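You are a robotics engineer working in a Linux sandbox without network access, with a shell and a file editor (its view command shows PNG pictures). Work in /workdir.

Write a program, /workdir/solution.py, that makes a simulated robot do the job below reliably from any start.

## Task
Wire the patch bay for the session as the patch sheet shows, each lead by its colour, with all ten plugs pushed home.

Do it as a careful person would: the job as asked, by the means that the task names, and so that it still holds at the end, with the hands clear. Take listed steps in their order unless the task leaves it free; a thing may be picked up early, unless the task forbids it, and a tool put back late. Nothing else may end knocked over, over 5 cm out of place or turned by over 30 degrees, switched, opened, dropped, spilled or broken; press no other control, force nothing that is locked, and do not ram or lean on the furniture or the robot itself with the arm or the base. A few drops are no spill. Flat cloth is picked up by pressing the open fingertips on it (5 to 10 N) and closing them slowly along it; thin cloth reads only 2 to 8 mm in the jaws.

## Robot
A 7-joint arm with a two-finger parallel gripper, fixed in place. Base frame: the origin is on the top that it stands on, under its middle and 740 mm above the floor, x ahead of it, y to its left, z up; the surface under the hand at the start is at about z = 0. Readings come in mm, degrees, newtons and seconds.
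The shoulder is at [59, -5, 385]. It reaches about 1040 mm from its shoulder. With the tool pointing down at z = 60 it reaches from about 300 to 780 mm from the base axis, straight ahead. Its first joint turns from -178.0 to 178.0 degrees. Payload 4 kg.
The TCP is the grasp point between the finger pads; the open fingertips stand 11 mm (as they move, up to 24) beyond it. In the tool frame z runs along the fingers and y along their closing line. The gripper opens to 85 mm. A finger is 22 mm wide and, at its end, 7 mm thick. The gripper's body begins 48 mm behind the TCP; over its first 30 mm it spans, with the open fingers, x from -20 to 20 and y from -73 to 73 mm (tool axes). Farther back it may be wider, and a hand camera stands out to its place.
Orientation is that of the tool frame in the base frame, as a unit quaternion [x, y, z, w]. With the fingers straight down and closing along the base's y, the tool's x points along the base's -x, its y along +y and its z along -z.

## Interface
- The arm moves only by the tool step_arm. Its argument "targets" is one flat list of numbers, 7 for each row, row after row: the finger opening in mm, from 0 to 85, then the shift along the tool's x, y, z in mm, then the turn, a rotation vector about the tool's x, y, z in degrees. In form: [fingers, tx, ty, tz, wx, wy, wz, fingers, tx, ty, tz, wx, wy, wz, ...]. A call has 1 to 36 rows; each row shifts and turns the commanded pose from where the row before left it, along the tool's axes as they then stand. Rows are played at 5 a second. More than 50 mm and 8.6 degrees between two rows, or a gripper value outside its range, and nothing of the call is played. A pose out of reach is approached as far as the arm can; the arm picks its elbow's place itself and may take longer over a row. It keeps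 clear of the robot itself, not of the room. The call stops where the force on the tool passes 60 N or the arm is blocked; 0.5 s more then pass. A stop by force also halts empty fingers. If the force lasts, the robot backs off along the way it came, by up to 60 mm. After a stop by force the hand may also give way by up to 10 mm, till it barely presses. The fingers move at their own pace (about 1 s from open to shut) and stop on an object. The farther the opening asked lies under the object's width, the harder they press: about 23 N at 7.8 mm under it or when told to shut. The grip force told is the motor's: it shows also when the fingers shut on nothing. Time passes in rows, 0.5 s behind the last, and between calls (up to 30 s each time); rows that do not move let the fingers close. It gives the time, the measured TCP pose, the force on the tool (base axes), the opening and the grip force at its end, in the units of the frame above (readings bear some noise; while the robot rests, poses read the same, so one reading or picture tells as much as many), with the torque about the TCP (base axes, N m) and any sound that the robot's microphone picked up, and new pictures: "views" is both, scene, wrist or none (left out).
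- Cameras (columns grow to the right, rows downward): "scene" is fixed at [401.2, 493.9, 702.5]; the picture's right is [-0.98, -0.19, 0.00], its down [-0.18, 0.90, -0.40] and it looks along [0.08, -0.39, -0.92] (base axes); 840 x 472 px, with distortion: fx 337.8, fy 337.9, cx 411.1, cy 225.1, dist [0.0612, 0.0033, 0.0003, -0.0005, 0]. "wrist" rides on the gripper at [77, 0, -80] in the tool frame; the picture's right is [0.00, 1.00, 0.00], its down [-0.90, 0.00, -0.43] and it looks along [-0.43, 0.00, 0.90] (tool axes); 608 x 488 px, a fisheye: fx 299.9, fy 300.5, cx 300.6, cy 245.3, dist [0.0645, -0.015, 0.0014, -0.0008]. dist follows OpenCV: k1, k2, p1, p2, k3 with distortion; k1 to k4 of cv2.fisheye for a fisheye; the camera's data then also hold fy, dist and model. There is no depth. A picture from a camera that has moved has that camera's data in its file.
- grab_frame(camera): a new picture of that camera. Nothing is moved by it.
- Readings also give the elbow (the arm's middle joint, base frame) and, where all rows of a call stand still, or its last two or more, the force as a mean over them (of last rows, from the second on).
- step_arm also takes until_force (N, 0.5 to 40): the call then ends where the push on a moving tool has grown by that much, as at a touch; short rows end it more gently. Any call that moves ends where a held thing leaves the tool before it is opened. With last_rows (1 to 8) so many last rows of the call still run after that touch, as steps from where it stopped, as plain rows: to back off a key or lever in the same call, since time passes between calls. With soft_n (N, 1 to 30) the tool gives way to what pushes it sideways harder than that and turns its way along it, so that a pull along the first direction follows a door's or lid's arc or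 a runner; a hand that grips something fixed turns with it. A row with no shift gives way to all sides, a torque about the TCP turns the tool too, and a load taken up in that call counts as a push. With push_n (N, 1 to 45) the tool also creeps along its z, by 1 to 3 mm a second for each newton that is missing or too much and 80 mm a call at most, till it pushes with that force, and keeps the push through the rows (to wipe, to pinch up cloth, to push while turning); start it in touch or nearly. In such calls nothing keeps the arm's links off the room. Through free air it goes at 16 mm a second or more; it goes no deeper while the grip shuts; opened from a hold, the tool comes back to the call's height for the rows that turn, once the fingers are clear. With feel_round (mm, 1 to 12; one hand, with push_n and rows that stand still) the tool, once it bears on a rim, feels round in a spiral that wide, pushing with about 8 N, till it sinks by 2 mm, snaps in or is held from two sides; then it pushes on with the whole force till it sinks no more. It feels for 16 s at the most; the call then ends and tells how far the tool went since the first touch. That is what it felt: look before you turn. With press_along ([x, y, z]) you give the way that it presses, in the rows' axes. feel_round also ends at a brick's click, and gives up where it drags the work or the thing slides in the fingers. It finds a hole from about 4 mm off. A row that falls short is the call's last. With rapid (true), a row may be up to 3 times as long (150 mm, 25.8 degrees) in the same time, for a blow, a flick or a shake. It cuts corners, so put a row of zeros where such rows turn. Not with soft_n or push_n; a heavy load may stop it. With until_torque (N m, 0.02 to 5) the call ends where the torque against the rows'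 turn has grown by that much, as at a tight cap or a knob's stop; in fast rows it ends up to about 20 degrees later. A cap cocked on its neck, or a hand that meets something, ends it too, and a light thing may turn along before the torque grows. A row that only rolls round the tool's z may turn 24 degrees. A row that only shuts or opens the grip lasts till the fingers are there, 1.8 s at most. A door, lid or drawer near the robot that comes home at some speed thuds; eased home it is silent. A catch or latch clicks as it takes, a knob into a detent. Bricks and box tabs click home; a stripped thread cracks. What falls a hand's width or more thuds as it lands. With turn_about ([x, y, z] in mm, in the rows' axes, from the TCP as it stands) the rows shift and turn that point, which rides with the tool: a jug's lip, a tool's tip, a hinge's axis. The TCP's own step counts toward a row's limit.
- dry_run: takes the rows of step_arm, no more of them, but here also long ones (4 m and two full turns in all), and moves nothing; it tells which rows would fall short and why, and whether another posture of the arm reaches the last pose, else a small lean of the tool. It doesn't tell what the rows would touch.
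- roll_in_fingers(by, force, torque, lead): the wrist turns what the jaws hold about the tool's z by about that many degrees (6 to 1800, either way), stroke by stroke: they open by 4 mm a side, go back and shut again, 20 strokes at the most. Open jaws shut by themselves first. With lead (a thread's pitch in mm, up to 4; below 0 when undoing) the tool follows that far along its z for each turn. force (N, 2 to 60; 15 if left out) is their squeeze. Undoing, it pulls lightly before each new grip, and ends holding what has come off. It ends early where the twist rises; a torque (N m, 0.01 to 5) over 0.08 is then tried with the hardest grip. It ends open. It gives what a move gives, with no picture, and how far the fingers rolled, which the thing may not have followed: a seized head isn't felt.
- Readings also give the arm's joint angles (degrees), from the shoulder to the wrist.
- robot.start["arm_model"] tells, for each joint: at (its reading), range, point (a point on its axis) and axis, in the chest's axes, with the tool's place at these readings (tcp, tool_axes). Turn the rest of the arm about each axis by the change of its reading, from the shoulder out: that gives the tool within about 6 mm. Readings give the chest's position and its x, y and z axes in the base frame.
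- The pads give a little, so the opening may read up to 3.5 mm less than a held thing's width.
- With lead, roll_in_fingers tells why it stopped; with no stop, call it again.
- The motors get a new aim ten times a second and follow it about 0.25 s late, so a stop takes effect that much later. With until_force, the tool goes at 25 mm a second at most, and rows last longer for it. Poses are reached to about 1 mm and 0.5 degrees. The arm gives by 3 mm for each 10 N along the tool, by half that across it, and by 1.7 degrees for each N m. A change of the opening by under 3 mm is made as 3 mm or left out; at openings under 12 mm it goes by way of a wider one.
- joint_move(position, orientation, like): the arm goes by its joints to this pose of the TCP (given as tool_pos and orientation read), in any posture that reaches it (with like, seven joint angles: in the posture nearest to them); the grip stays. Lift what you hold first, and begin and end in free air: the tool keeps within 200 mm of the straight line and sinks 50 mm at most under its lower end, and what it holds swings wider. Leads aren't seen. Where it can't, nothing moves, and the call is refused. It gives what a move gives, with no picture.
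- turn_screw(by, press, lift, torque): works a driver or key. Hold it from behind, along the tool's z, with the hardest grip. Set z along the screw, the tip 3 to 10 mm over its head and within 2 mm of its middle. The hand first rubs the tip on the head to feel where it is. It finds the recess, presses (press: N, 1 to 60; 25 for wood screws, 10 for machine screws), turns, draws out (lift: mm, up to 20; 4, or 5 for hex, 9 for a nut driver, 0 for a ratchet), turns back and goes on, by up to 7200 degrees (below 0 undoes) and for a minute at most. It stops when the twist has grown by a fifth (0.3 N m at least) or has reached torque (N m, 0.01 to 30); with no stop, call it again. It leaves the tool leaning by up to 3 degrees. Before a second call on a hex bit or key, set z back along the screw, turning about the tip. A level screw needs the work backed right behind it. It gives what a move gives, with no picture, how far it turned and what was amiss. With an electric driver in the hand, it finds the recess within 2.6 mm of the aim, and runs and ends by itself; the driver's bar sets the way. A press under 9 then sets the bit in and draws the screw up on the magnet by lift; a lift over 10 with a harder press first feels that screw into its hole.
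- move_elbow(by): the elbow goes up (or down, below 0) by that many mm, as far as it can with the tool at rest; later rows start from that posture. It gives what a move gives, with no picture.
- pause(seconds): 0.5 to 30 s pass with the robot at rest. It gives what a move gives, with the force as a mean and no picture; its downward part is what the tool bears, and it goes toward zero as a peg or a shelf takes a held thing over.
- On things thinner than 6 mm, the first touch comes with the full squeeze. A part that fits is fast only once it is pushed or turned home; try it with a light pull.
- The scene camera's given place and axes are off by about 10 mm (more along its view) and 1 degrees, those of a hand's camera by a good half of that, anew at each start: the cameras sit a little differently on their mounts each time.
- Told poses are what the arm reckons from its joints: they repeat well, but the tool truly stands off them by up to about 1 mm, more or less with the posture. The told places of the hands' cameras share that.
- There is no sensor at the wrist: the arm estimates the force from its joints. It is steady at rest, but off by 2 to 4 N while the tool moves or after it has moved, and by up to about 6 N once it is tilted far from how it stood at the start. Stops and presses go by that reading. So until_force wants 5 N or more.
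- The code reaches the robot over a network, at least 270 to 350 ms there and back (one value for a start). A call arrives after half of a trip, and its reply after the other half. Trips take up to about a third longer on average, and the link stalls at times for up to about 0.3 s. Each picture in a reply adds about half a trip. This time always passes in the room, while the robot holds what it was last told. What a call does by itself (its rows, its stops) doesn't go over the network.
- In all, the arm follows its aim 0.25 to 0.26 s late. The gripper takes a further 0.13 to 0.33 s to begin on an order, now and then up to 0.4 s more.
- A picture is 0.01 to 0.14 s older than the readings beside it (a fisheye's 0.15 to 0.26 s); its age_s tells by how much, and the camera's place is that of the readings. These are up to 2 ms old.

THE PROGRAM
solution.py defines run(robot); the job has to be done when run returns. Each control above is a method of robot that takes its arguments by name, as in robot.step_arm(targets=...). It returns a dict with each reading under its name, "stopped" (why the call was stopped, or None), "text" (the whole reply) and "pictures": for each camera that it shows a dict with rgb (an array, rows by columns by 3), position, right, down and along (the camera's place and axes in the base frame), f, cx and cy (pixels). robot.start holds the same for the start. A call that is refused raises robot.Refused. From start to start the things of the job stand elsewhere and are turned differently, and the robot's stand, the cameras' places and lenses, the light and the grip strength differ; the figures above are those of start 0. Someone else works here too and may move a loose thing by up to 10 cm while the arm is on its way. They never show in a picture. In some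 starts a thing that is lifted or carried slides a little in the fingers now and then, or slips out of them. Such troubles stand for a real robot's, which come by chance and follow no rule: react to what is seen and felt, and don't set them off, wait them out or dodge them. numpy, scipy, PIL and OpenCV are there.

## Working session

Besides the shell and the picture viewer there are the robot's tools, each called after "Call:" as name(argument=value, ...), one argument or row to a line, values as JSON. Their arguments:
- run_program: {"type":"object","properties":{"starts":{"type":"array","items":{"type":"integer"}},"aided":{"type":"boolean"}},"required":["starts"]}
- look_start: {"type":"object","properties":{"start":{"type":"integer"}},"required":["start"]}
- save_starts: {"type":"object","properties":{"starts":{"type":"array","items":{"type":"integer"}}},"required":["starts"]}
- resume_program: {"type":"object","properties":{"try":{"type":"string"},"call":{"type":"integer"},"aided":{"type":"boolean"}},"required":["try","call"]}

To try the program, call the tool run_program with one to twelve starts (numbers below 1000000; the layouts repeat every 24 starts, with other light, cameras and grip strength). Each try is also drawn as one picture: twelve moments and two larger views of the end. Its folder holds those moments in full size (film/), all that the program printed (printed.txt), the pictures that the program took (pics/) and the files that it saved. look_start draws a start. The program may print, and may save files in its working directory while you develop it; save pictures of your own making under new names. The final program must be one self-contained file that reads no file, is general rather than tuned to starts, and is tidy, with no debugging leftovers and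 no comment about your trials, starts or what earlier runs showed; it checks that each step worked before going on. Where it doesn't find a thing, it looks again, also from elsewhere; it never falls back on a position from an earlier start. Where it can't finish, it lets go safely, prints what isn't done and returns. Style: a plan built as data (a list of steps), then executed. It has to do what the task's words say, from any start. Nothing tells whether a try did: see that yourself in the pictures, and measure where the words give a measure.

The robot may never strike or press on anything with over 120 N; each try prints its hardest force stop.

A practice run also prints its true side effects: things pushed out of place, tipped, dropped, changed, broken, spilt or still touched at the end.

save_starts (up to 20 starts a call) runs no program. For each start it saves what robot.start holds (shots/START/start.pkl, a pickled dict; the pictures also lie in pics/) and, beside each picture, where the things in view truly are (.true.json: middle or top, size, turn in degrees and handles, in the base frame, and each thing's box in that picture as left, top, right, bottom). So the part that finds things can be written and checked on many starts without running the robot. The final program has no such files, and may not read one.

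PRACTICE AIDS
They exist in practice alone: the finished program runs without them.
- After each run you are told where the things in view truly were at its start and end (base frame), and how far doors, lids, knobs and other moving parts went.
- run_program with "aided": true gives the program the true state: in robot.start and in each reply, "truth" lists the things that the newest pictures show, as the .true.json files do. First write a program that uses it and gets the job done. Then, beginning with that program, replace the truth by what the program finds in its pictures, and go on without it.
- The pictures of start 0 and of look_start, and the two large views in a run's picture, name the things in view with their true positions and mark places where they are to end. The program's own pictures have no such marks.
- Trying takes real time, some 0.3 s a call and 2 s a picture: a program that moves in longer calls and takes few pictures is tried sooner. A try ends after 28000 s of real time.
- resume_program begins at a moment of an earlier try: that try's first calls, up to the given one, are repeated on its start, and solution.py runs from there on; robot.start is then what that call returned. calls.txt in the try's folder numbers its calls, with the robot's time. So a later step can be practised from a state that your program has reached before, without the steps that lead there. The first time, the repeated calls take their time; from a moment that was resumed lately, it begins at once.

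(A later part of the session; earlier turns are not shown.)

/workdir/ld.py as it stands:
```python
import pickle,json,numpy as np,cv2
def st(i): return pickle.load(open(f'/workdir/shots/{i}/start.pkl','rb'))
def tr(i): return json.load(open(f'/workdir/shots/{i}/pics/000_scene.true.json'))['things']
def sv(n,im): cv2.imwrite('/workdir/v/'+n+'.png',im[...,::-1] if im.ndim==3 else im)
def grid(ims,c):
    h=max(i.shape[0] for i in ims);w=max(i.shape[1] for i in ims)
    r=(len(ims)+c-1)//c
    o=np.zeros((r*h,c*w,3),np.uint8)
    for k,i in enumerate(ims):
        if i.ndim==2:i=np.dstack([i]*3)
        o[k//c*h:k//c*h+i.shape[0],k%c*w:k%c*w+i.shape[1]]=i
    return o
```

View /workdir/v/s0.png

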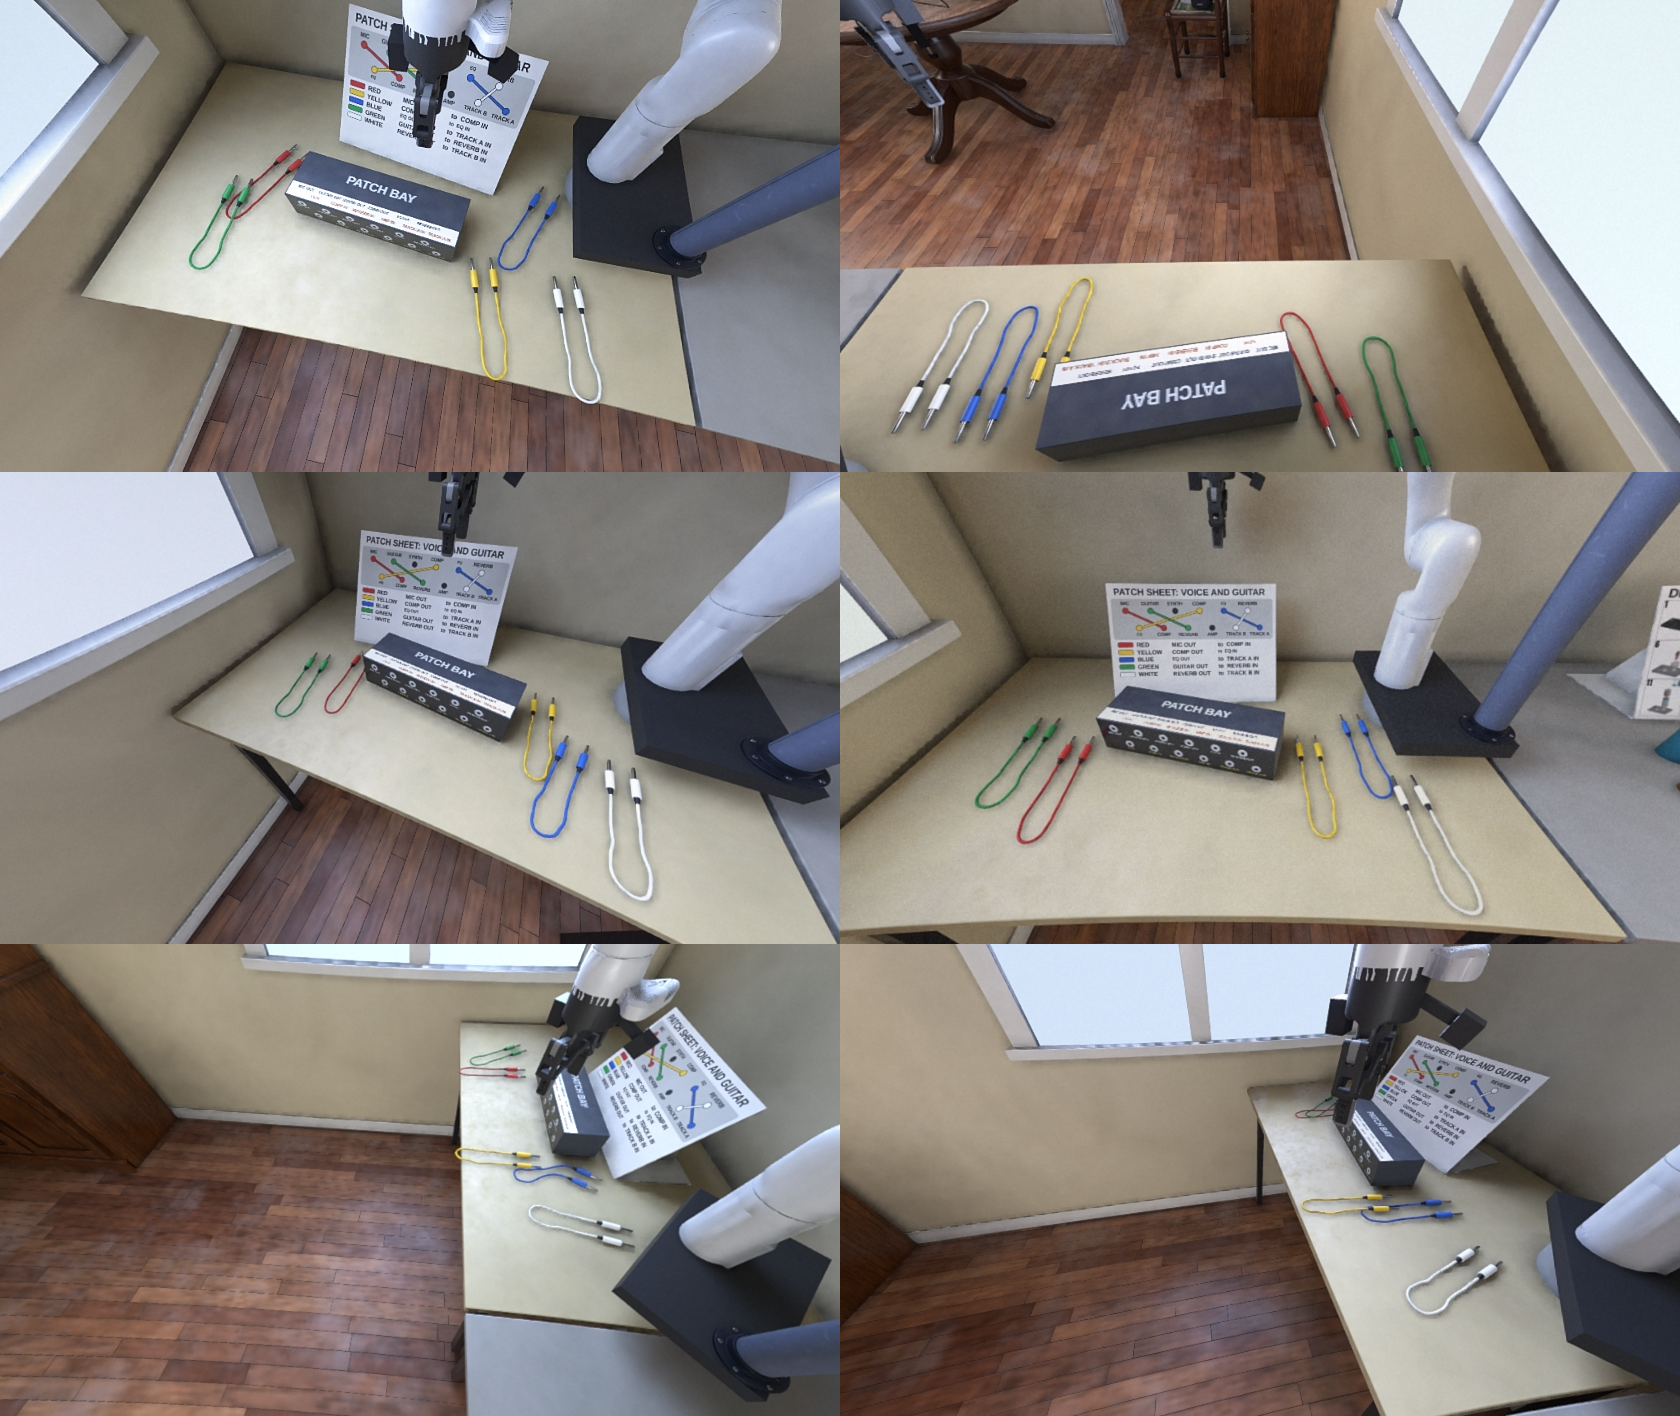

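View /workdir/v/s1.png

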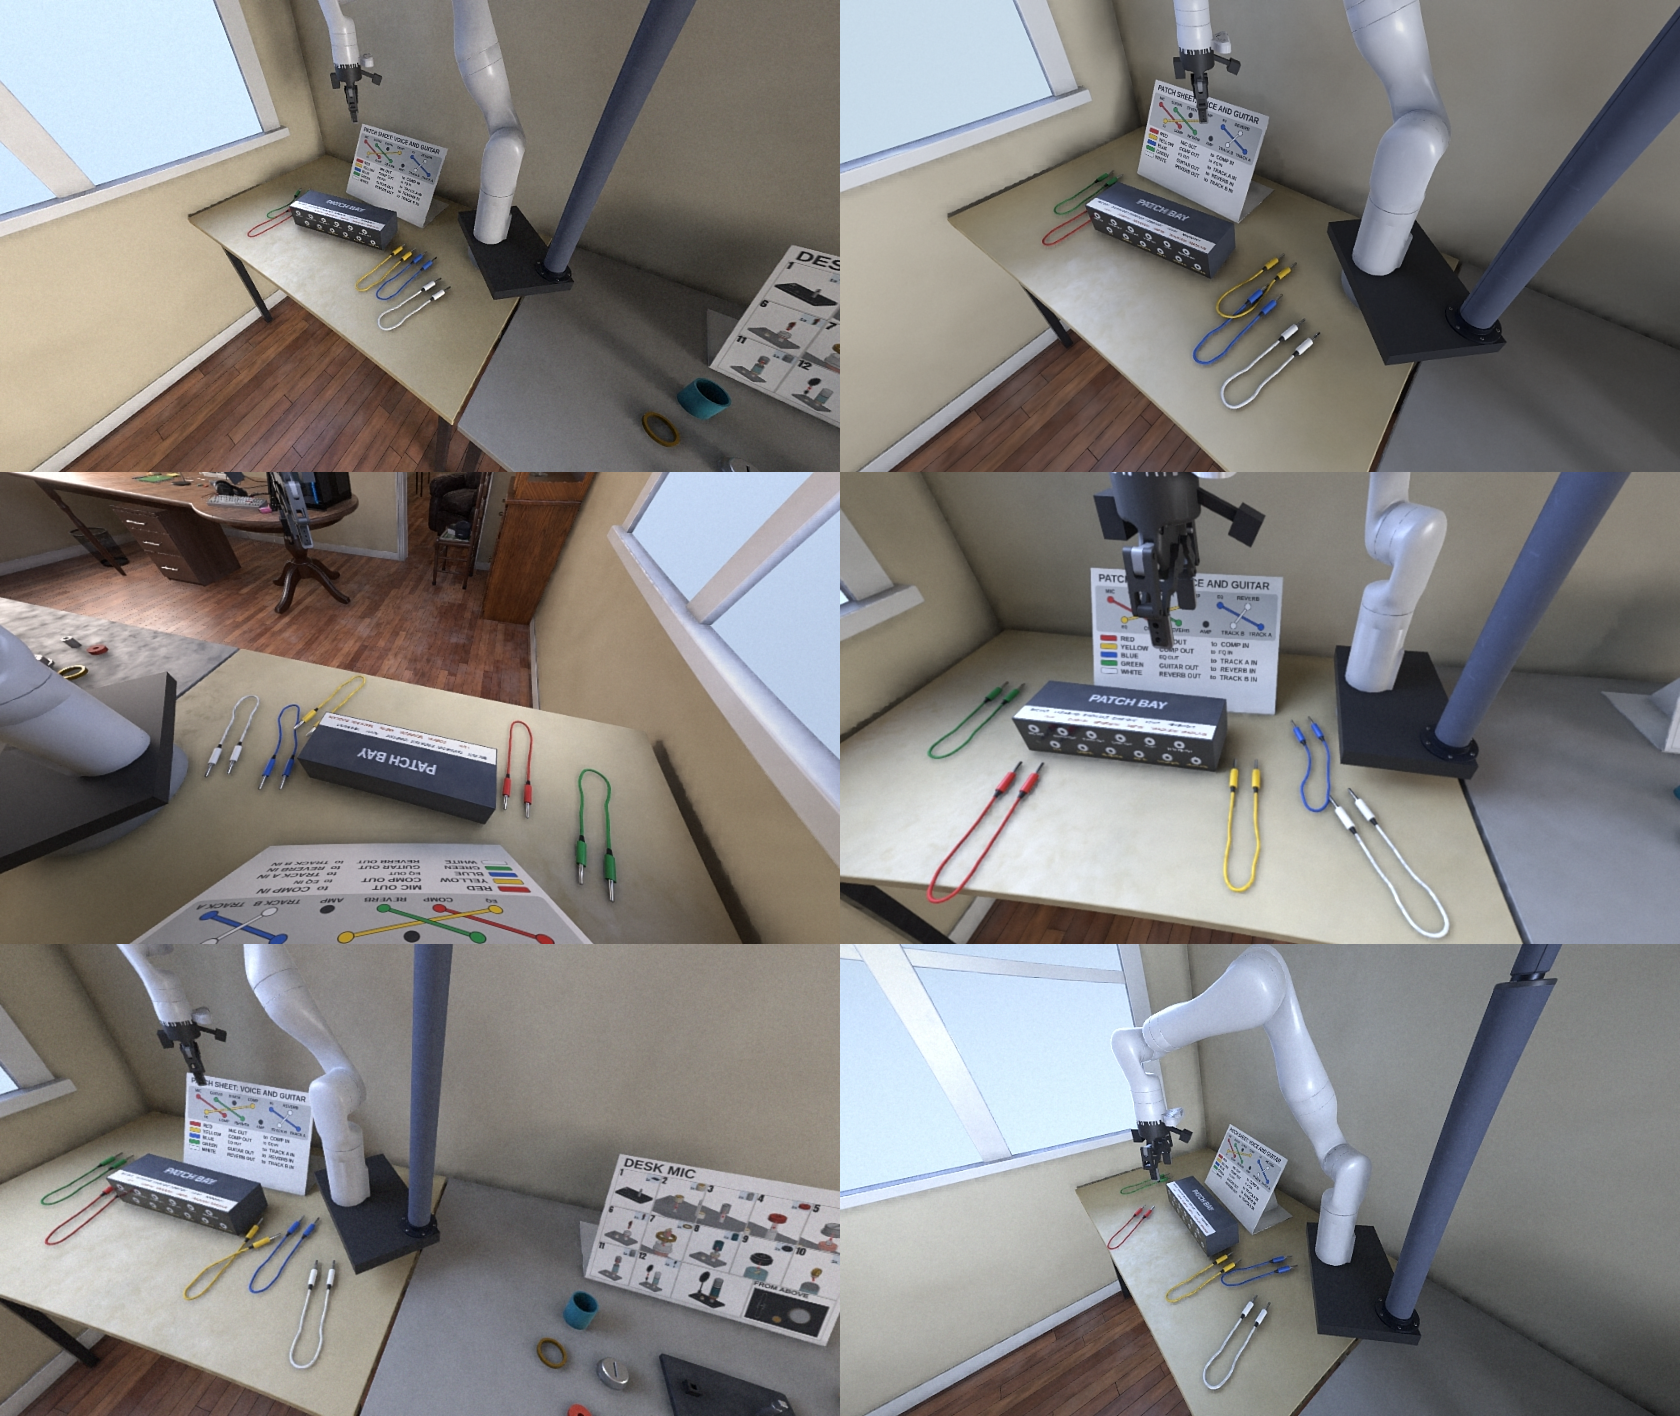

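View /workdir/v/s2.png

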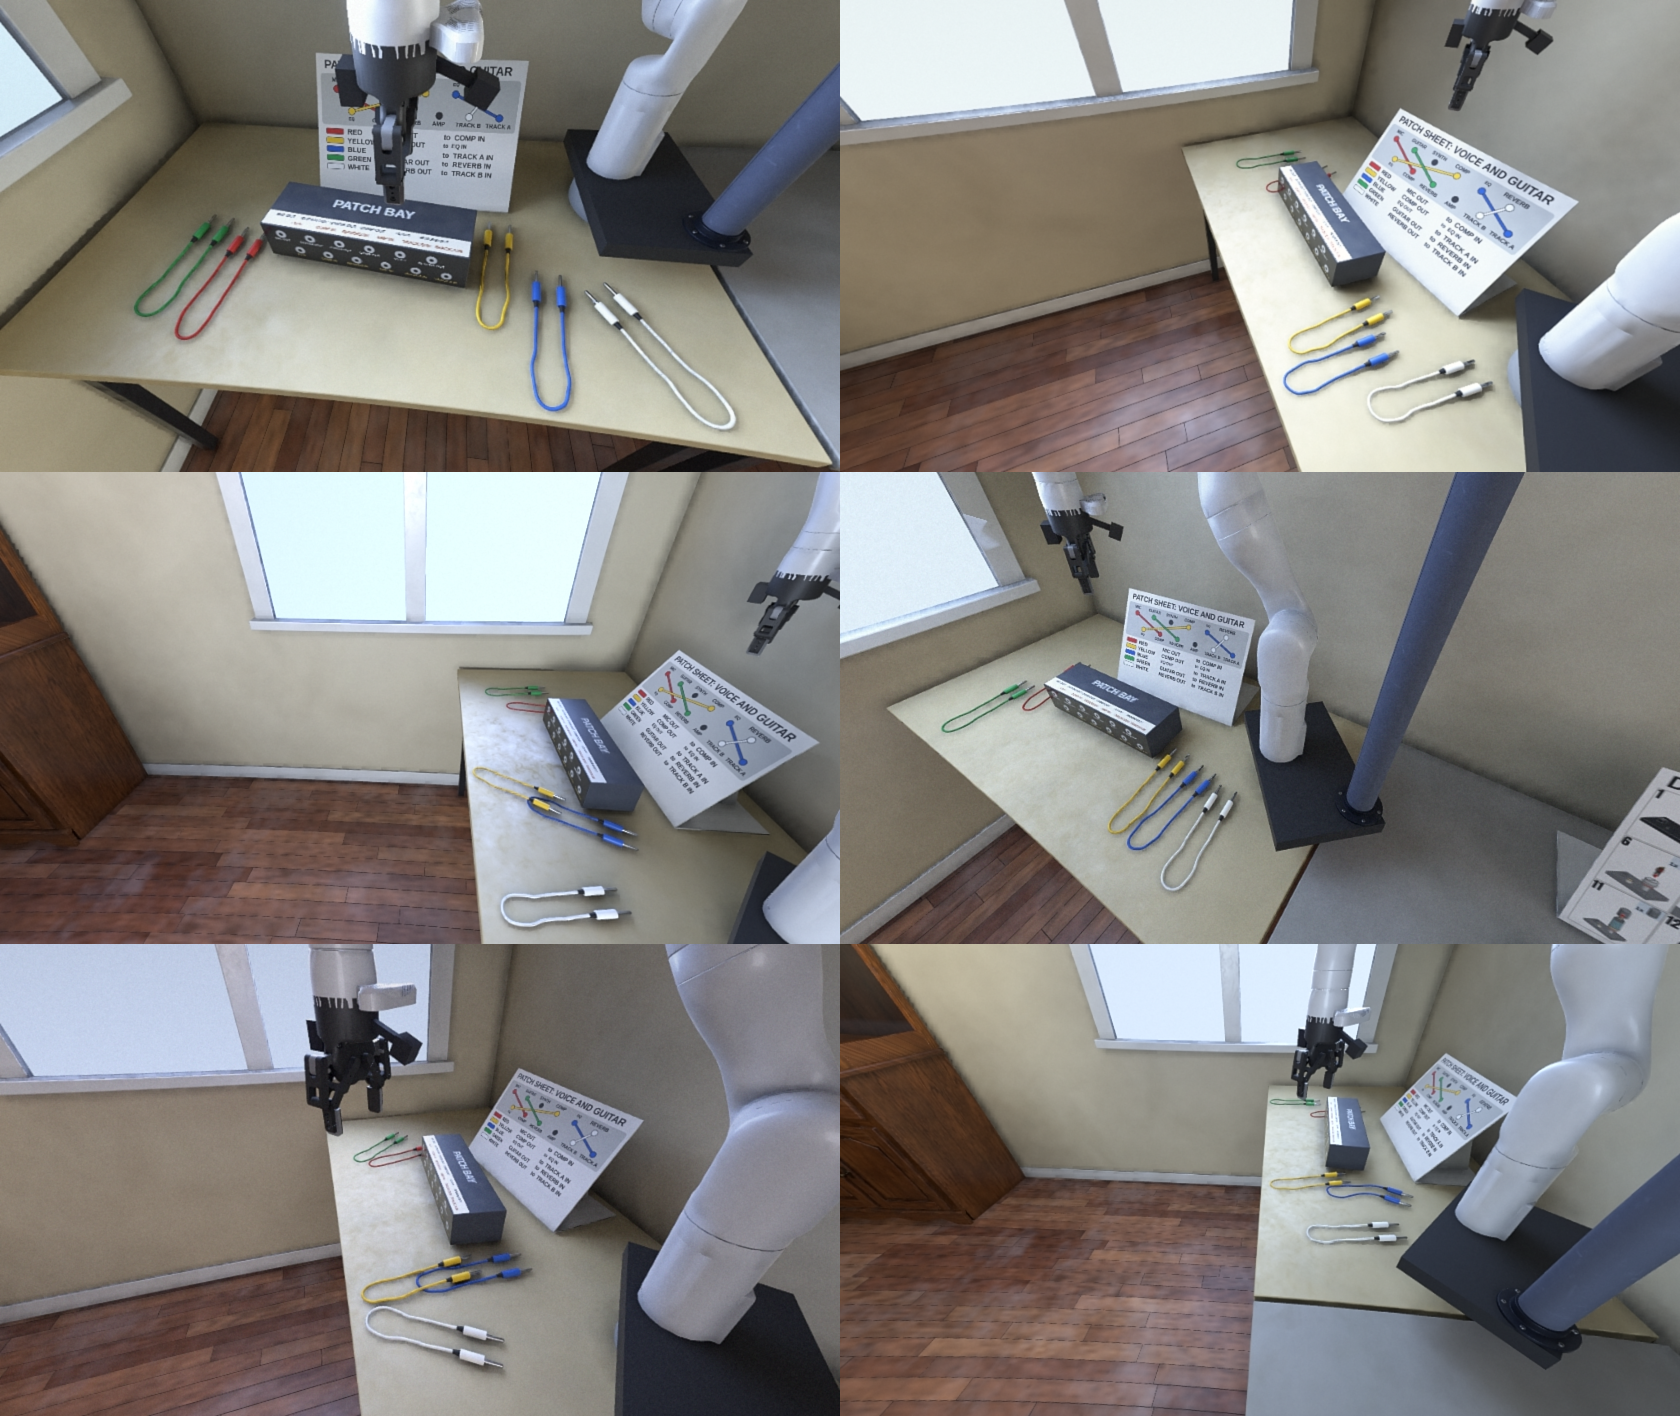

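View /workdir/v/s3.png

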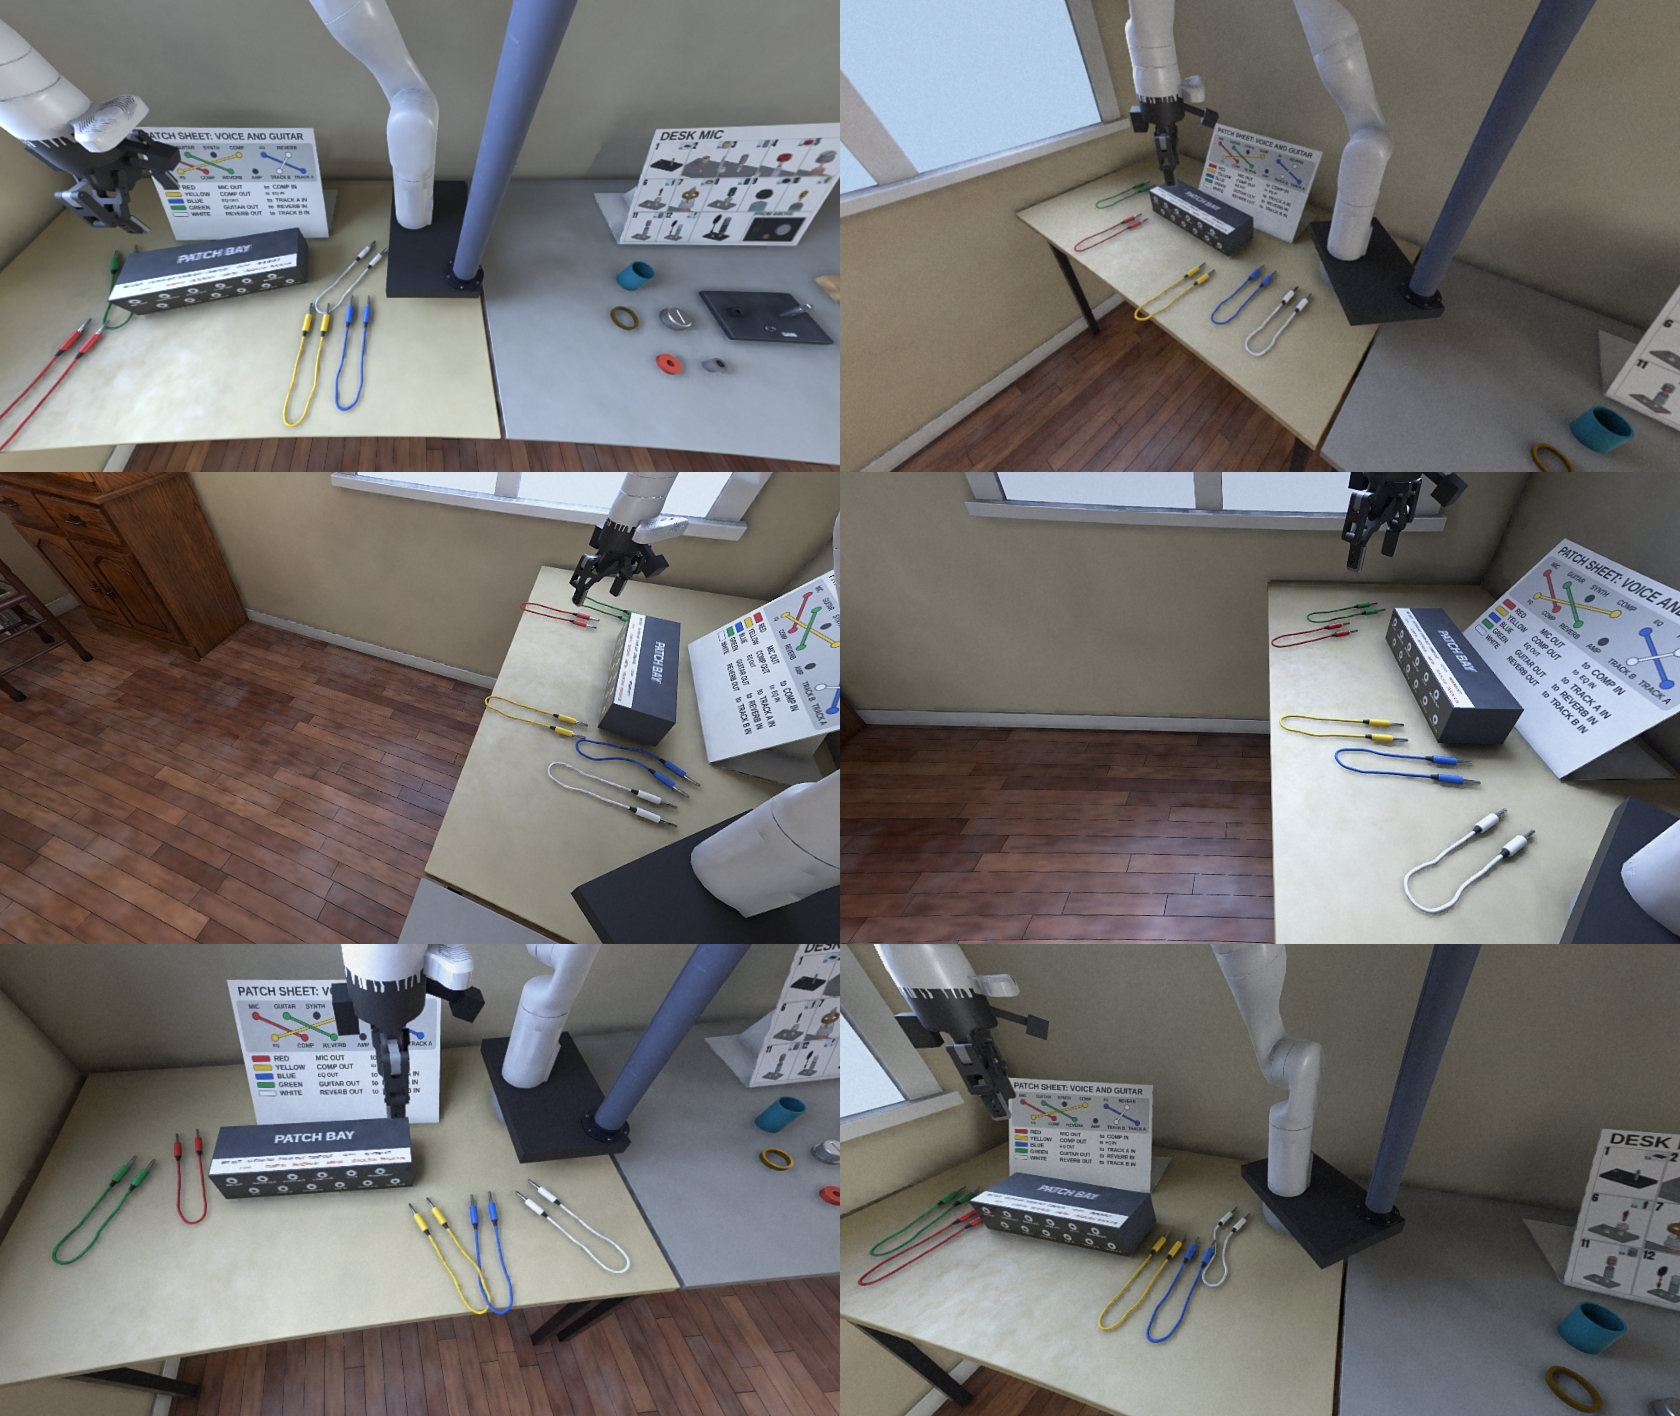

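```bash
cd /workdir; mkdir -p src; cat > src/x_base.py <<'E'
import numpy as np, cv2, pickle, time
from scipy.spatial.transform import Rotation as Rot
def unit(v):
    v=np.asarray(v,float); return v/np.linalg.norm(v)
def hand(yaw,pitch=0,roll=0):
    """yaw: direction plug tip points (tool -x). pitch>0: wrist leans back."""
    R0=np.array([[-1,0,0],[0,1,0],[0,0,-1.]]).T
    return (Rot.from_euler('z',yaw,degrees=True)*Rot.from_euler('x',roll,degrees=True)*Rot.from_euler('y',-pitch,degrees=True)).as_matrix()@R0
class Arm:
    def __init__(s,robot):
        s.r=robot; s.log=[]; s.take(robot.start); s.w=85 if robot.start['width']>80 else (0 if robot.start['finger_force']>5 else robot.start['width'])
    def take(s,o):
        s.o=o; s.p=np.array(o['tool_pos'],float); s.R=Rot.from_quat(o['orientation']).as_matrix(); s.log.append(o); return o
    def rows(s,way,w,step=40,turn=8):
        p,R=s.p,s.R; out=[]
        for P,Q in way:
            P=np.asarray(P,float)
            rv=Rot.from_matrix(R.T@Q).as_rotvec(degrees=True)
            n=int(max(1,np.ceil(np.linalg.norm(P-p)/step),np.ceil(np.linalg.norm(rv)/turn)))
            d=(P-p)/n; dR=Rot.from_rotvec(rv/n,degrees=True).as_matrix()
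            for i in range(n):
                out.append([w,*(R.T@d),*(rv/n)]); R=R@dR
            p=P
        return out
    def go(s,way,w=None,views='none',step=40,turn=8,hold=0,**k):
        if w is not None: s.w=w
        rows=s.rows(way,s.w,step,turn)+[[s.w,0,0,0,0,0,0]]*hold
        while rows:
            c,rows=rows[:36],rows[36:]
            o=s.take(s.r.step_arm(targets=[float(x) for r in c for x in r],views=views if not rows else 'none',**k))
            if o['stopped']: print('STOP',o['stopped']); break
        if way: print('go',np.round(way[-1][0],1),'err',np.round(s.p-way[-1][0],1),np.round(Rot.from_matrix(way[-1][1].T@s.R).as_rotvec(degrees=True),1),'F',o['wrist_force'],'w',o['width'],o['finger_force'],'t',o['clock'],o['joint angles'])
        return o
    def snap(s,c='wrist'):
        o=s.r.grab_frame(camera=c); s.log.append(dict(o,tool_pos=s.o['tool_pos'],orientation=s.o['orientation'])); return o
    def save(s): pickle.dump(s.log,open('log.pkl','wb'))
E
cat > src/x1.py <<'E'
def run(robot):
    a=Arm(robot)
    print(robot.start['truth'])
    c=np.array([537,167,0.]); yaw=172+90
    f=np.array([np.cos(np.radians(yaw)),np.sin(np.radians(yaw)),0]); l=np.array([-f[1],f[0],0]); z=np.array([0,0,1.])
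    face=c-60*f
    t=time.time()
    o=a.go([(face-150*f+250*z,hand(yaw,0))],views='both',hold=2); print(o['text'])
    print(robot.dry_run(targets=[85,0,500,0,0,0,0, 85,0,0,200,0,0,0]))
    print(robot.dry_run(targets=[85,0,50,0,0,0,0]))
    o=a.go([(face-150*f+130*z,hand(yaw,25))],views='both',hold=2)
    o=a.go([(face-70*f+80*z,hand(yaw,30))],views='both',hold=2)
    o=a.go([(face-70*f+80*z+100*l,hand(yaw,30))],views='wrist',hold=2)
    o=a.go([(face-70*f+80*z-100*l,hand(yaw,30))],views='wrist',hold=2)
    o=a.go([(face-70*f+180*z-100*l,hand(yaw,0)),([304,272,150],hand(-76))],views='wrist',hold=2)
    o=a.go([([304,272,60],hand(-76))],w=35,views='both',hold=3)
    print(o['text']); print(o['truth'])
    o=a.snap(); print(o['text'],o.keys())
    print(time.time()-t)
    a.save()
E
cat src/x_base.py src/x1.py > solution.py
```

```text
(no output)
```

Call:
run_program(
  starts=[0],
  aided=true,
)

```text
start 0: the program ran to its end; ended at 20 s after 10 calls; force stops 0; side effects: none; picture: runs/004_start0/film.png
truly, at the start (base frame, mm): red patch lead middle [849.0, 168.0, 3.0]; red plug middle [812.0, 49.0, 7.0], turned 153.0 degrees; red plug middle [775.0, 68.0, 7.0], turned 153.0 degrees; yellow patch lead middle [255.0, 387.0, 3.0]; yellow plug middle [304.0, 272.0, 7.0], turned -166.0 degrees; yellow plug middle [263.0, 262.0, 7.0], turned -166.0 degrees; blue patch lead middle [209.0, 173.0, 3.0]; blue plug middle [179.0, 52.0, 7.0], turned 156.0 degrees; blue plug middle [141.0, 69.0, 7.0], turned 156.0 degrees; green patch lead middle [892.0, 296.0, 4.0]; green plug middle [906.0, 172.0, 7.0], turned 177.0 degrees; green plug middle [867.0, 174.0, 8.0], turned 178.0 degrees; white patch lead middle [83.0, 395.0, 3.0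]; white plug middle [127.0, 279.0, 7.0], turned -169.0 degrees; white plug middle [86.0, 271.0, 7.0], turned -169.0 degrees; patch bay middle [537.0, 167.0, 46.0], turned 172.0 degrees
truly, at the end (base frame, mm): red patch lead middle [849.0, 168.0, 3.0]; red plug middle [812.0, 49.0, 7.0], turned 153.0 degrees; red plug middle [775.0, 68.0, 7.0], turned 153.0 degrees; yellow patch lead middle [255.0, 387.0, 3.0]; yellow plug middle [304.0, 272.0, 7.0], turned -166.0 degrees; yellow plug middle [263.0, 262.0, 7.0], turned -166.0 degrees; blue patch lead middle [209.0, 173.0, 3.0]; blue plug middle [141.0, 69.0, 7.0], turned 156.0 degrees; green patch lead middle [892.0, 296.0, 4.0]; green plug middle [906.0, 172.0, 7.0], turned 177.0 degrees; green plug middle [867.0, 174.0, 8.0], turned 178.0 degrees; white patch lead middle [83.0, 395.0, 3.0]; white plug middle [127.0, 279.0, 7.0], turned -169.0 degrees; white plug middle [86.0, 271.0, 7.0], turned -169.0 degrees; patch bay middle [537.0, 167.0, 46.0], turned 172.0 degrees; patch sheet middle [467.0, -75.0, 133.0], turned 168.0 degrees
st axes: [[1.0, 0.0, 0.0], [0.0, 1.0, 0.0], [0.0, 0.0, 1.0]]
[{'name': 'red patch lead', 'centre': [849.0, 168.0, 3.0], 'corners': [[866.0, 241.0, 3.0], [792.0, 102.0, 7.0], [829.0, 83.0, 7.0], [892.0, 228.0, 3.0]], 'top_z': 7.0}, {'name': 'red plug', 'centre': [812.0, 49.0, 7.0], 'size': [14.0, 14.0, 80.0], 'yaw': 153.0, 'tilt': 90, 'foot_top_z': [0.0, 14.0]}, {'name': 'red plug', 'centre': [775.0, 68.0, 7.0], 'size': [14.0, 14.0, 80.0], 'yaw': 153.0, 'tilt': 90, 'foot_top_z': [0.0, 14.0]}, {'name': 'yellow patch lead', 'centre': [255.0, 387.0, 3.0], 'corners': [[250.0, 465.0, 3.0], [226.0, 456.0, 3.0], [254.0, 299.0, 7.0], [295.0, 309.0, 7.0]], 'top_z': 7.0}, {'name': 'yellow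 plug', 'centre': [304.0, 272.0, 7.0], 'size': [14.0, 14.0, 80.0], 'yaw': -166.0, 'tilt': 90, 'foot_top_z': [0.0, 14.0]}, {'name': 'yellow plug', 'centre': [263.0, 262.0, 7.0], 'size': [14.0, 14.0, 80.0], 'yaw': -166.0, 'tilt': 90, 'foot_top_z': [0.0, 14.0]}, {'name': 'blue patch lead', 'centre': [209.0, 173.0, 3.0], 'corners': [[218.0, 239.0, 3.0], [156.0, 103.0, 7.0], [194.0, 87.0, 7.0], [252.0, 231.0, 3.0]], 'top_z': 7.0}, {'name': 'blue plug', 'centre': [141.0, 69.0, 7.0], 'size': [14.0, 14.0, 80.0], 'yaw': 156.0, 'tilt': 90, 'foot_top_z': [0.0, 14.0]}, {'name': 'green patch lead', 'centre': [892.0, 296.0, 4.0], 'corners': [[880.0, 366.0, 3.0], [868.0, 212.0, 9.0], [908.0, 210.0, 7.0], [914.0, 360.0, 3.0]], 'top_z': 9.0}, {'name': 'green plug', 'centre': [906.0, 172.0, 7.0], 'size': [14.0, 14.0, 80.0], 'yaw': 177.0, 'tilt': 90, 'foot_top_z': [0.0, 14.0]}, {'name': 'green plug', 'centre': [867.0, 174.0, 8.0], 'size': [14.0, 14.0, 80.0], 'yaw': 178.0, 'tilt': 89, 'foot_top_z': [1.0, 16.0]}, {'name': 'white patch lead', 'centre': [83.0, 395.0, 3.0], 'corners': [[89.0, 463.0, 3.0], [55.0, 460.0, 3.0], [78.0, 308.0, 7.0], [120.0, 316.0, 7.0]], 'top_z': 7.0}, {'name': 'white plug', 'centre': [127.0, 279.0, 7.0], 'size': [14.0, 14.0, 80.0], 'yaw': -169.0, 'tilt': 90, 'foot_top_z': [0.0, 14.0]}, {'name': 'white plug', 'centre': [86.0, 271.0, 7.0], 'size': [14.0, 14.0, 80.0], 'yaw': -169.0, 'tilt': 90, 'foot_top_z': [0.0, 14.0]}, {'name': 'patch bay', 'centre': [537.0, 167.0, 46.0], 'size': [380.0, 120.0, 92.0], 'yaw': 172.0, 'tilt': 0, 'foot_top_z': [0.0, 92.0]}, {'name': 'patch sheet', 'centre': [467.0, -75.0, 133.0], 'size': [420.0, 193.0, 265.0], 'yaw': 168.0, 'tilt': 0, 'foot_top_z': [0.0, 265.0]}]
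taken dict_keys(['stopped', 'text', 'taken', 'truth', 'pictures'])
27.238826751708984
```

```bash
cd /workdir; ls -R runs/004_start0; grep -v "^\[{" runs/004_start0/printed.txt | cut -c1-600; cat runs/004_start0/calls.txt | cut -c1-200; python3 -c "
from ld import *
L=pickle.load(open('runs/004_start0/log.pkl','rb'))
sv('a',grid([o['pictures']['wrist']['rgb'] for o in L[1:] if 'wrist' in o['pictures']][:7],3))
"
```

```text
runs/004_start0:
calls.txt
film
film.png
log.pkl
pics
printed.txt
solution.py

runs/004_start0/film:
00_0s.png
01_4s.png
02_4s.png
03_7s.png
04_7s.png
05_9s.png
06_9s.png
07_14s.png
08_14s.png
09_20s.png
10_20s.png
11_20s.png

runs/004_start0/pics:
000_scene.json
000_scene.png
000_wrist.json
000_wrist.png
001_scene.json
001_scene.png
001_wrist.json
001_wrist.png
004_scene.json
004_scene.png
004_wrist.json
004_wrist.png
005_scene.json
005_scene.png
005_wrist.json
005_wrist.png
006_wrist.json
006_wrist.png
007_wrist.json
007_wrist.png
009_wrist.json
009_wrist.png
010_scene.json
010_scene.png
010_wrist.json
010_wrist.png
011_wrist.json
011_wrist.png
go [566.2 375.  250. ] err [-0.   0.1 -0.8] [-0.  -0.2 -0.1] F [-0.5, 1.2, -1.4] w 85.1 0.0 t 3.7 [30.8, 52.4, -14.1, 54.5, 11.6, 74.4, 39.3]
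clock: 3.7
tool_pos: [566.2, 375.1, 249.2]
orientation: [0.754, 0.657, -0.001, 0.001]
wrist_force: [-0.5, 1.2, -1.4]
mean force: [-0.39, 1.07, -1.08]
wrist_torque: [-0.28, -0.21, 0.04]
width: 85.1
finger_force: 0.0
joint angles: [30.8, 52.4, -14.1, 54.5, 11.6, 74.4, 39.3]
elbow: [348.0, 166.1, 643.0]
joints allow a turn about the tool's z of: [240.0, -150.0]
chest position: [-0.1, -0.1, 384.8]
chest axes: [[1.0, 0.0, 0.0], [0.0, 1.0, 0.0], [0.0, 0.0, 1.0]]
{'stopped': None, 'text': 'would fall short: row 1, 2 (row 1: joint 4 at its end (1 is at the shoulder); short by 386.0 mm and 0.0 degrees; no clear posture reaches the last pose from here)', 'would fall short': 'row 1, 2 (row 1: joint 4 at its end (1 is at the shoulder); short by 386.0 mm and 0.0 degrees; no clear posture reaches the last pose from here)', 'truth': [{'name': 'red patch lead', 'centre': [849.0, 168.0, 3.0], 'corners': [[866.0, 241.0, 3.0], [792.0, 102.0, 7.0], [829.0, 83.0, 7.0], [892.0, 228.0, 3.0]], 'top_z': 7.0}, {'name': 'red plug', 'centre': [812.0, 49.0, 7.0], 'size': [1
{'stopped': None, 'text': 'every row is in reach', 'every row is in reach': '', 'truth': [{'name': 'red patch lead', 'centre': [849.0, 168.0, 3.0], 'corners': [[866.0, 241.0, 3.0], [792.0, 102.0, 7.0], [829.0, 83.0, 7.0], [892.0, 228.0, 3.0]], 'top_z': 7.0}, {'name': 'red plug', 'centre': [812.0, 49.0, 7.0], 'size': [14.0, 14.0, 80.0], 'yaw': 153.0, 'tilt': 90, 'foot_top_z': [0.0, 14.0]}, {'name': 'red plug', 'centre': [775.0, 68.0, 7.0], 'size': [14.0, 14.0, 80.0], 'yaw': 153.0, 'tilt': 90, 'foot_top_z': [0.0, 14.0]}, {'name': 'yellow patch lead', 'centre': [255.0, 387.0, 3.0], 'corners': [[2
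go [566.2 375.  130. ] err [0.5 0.  0.4] [0.3 0.3 0.2] F [0.7, 1.4, -0.5] w 85.1 0.1 t 6.8 [43.1, 81.4, -4.5, 15.4, 19.4, 103.0, 38.3]
go [555.1 295.7  80. ] err [0.1 0.2 0.4] [-0.1 -0.1  0. ] F [0.3, 1.5, -0.1] w 85.1 0.1 t 8.9 [40.0, 75.0, -2.9, 42.8, 21.9, 86.4, 34.6]
go [654.1 281.8  80. ] err [-23.4   2.6   0.7] [-0.3  0.3 -0. ] F [-0.9, 0.9, 1.0] w 85.1 0.1 t 11.5 [36.4, 92.0, 2.2, 1.7, 19.8, 106.7, 48.4]
go [456.1 309.7  80. ] err [-0.1 -0.6 -0.2] [-0.2  0.2  0. ] F [0.6, 1.9, 0.4] w 85.1 0.1 t 14.3 [47.8, 66.1, -0.1, 65.0, 17.1, 74.8, 25.9]
go [304 272 150] err [-0.4  0.2  0.1] [ 0.5 -0.3  0. ] F [0.0, -0.6, -0.4] w 85.1 0.0 t 17.3 [36.9, 33.7, -15.1, 120.2, 17.4, 28.7, 39.0]
go [304 272  60] err [ 0.8  0.1 -0.3] [-0.3  0.1  0. ] F [0.0, 1.1, -2.4] w 34.7 0.1 t 19.5 [43.3, 46.3, -6.4, 122.4, 22.9, 12.1, 33.9]
clock: 19.5
tool_pos: [304.8, 272.1, 59.7]
orientation: [0.616, 0.788, 0.003, 0.001]
wrist_force: [0.0, 1.1, -2.4]
mean force: [0.13, 1.19, -2.67]
wrist_torque: [-0.26, 0.02, 0.05]
width: 34.7
finger_force: 0.1
joint angles: [43.3, 46.3, -6.4, 122.4, 22.9, 12.1, 33.9]
elbow: [285.0, 204.1, 676.2]
joints allow a turn about the tool's z of: [300.0, -190.0]
chest position: [-0.1, -0.1, 384.8]
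chest axes: [[1.0, 0.0, 0.0], [0.0, 1.0, 0.0], [0.0, 0.0, 1.0]]
taken dict_keys(['stopped', 'text', 'taken', 'truth', 'pictures'])
27.238826751708984
1 3.7 s step_arm
2 4.3 s dry_run
3 4.6 s dry_run
4 6.8 s step_arm
5 8.9 s step_arm
6 11.5 s step_arm
7 14.3 s step_arm
8 17.3 s step_arm
9 19.5 s step_arm
10 20.1 s grab_frame
```

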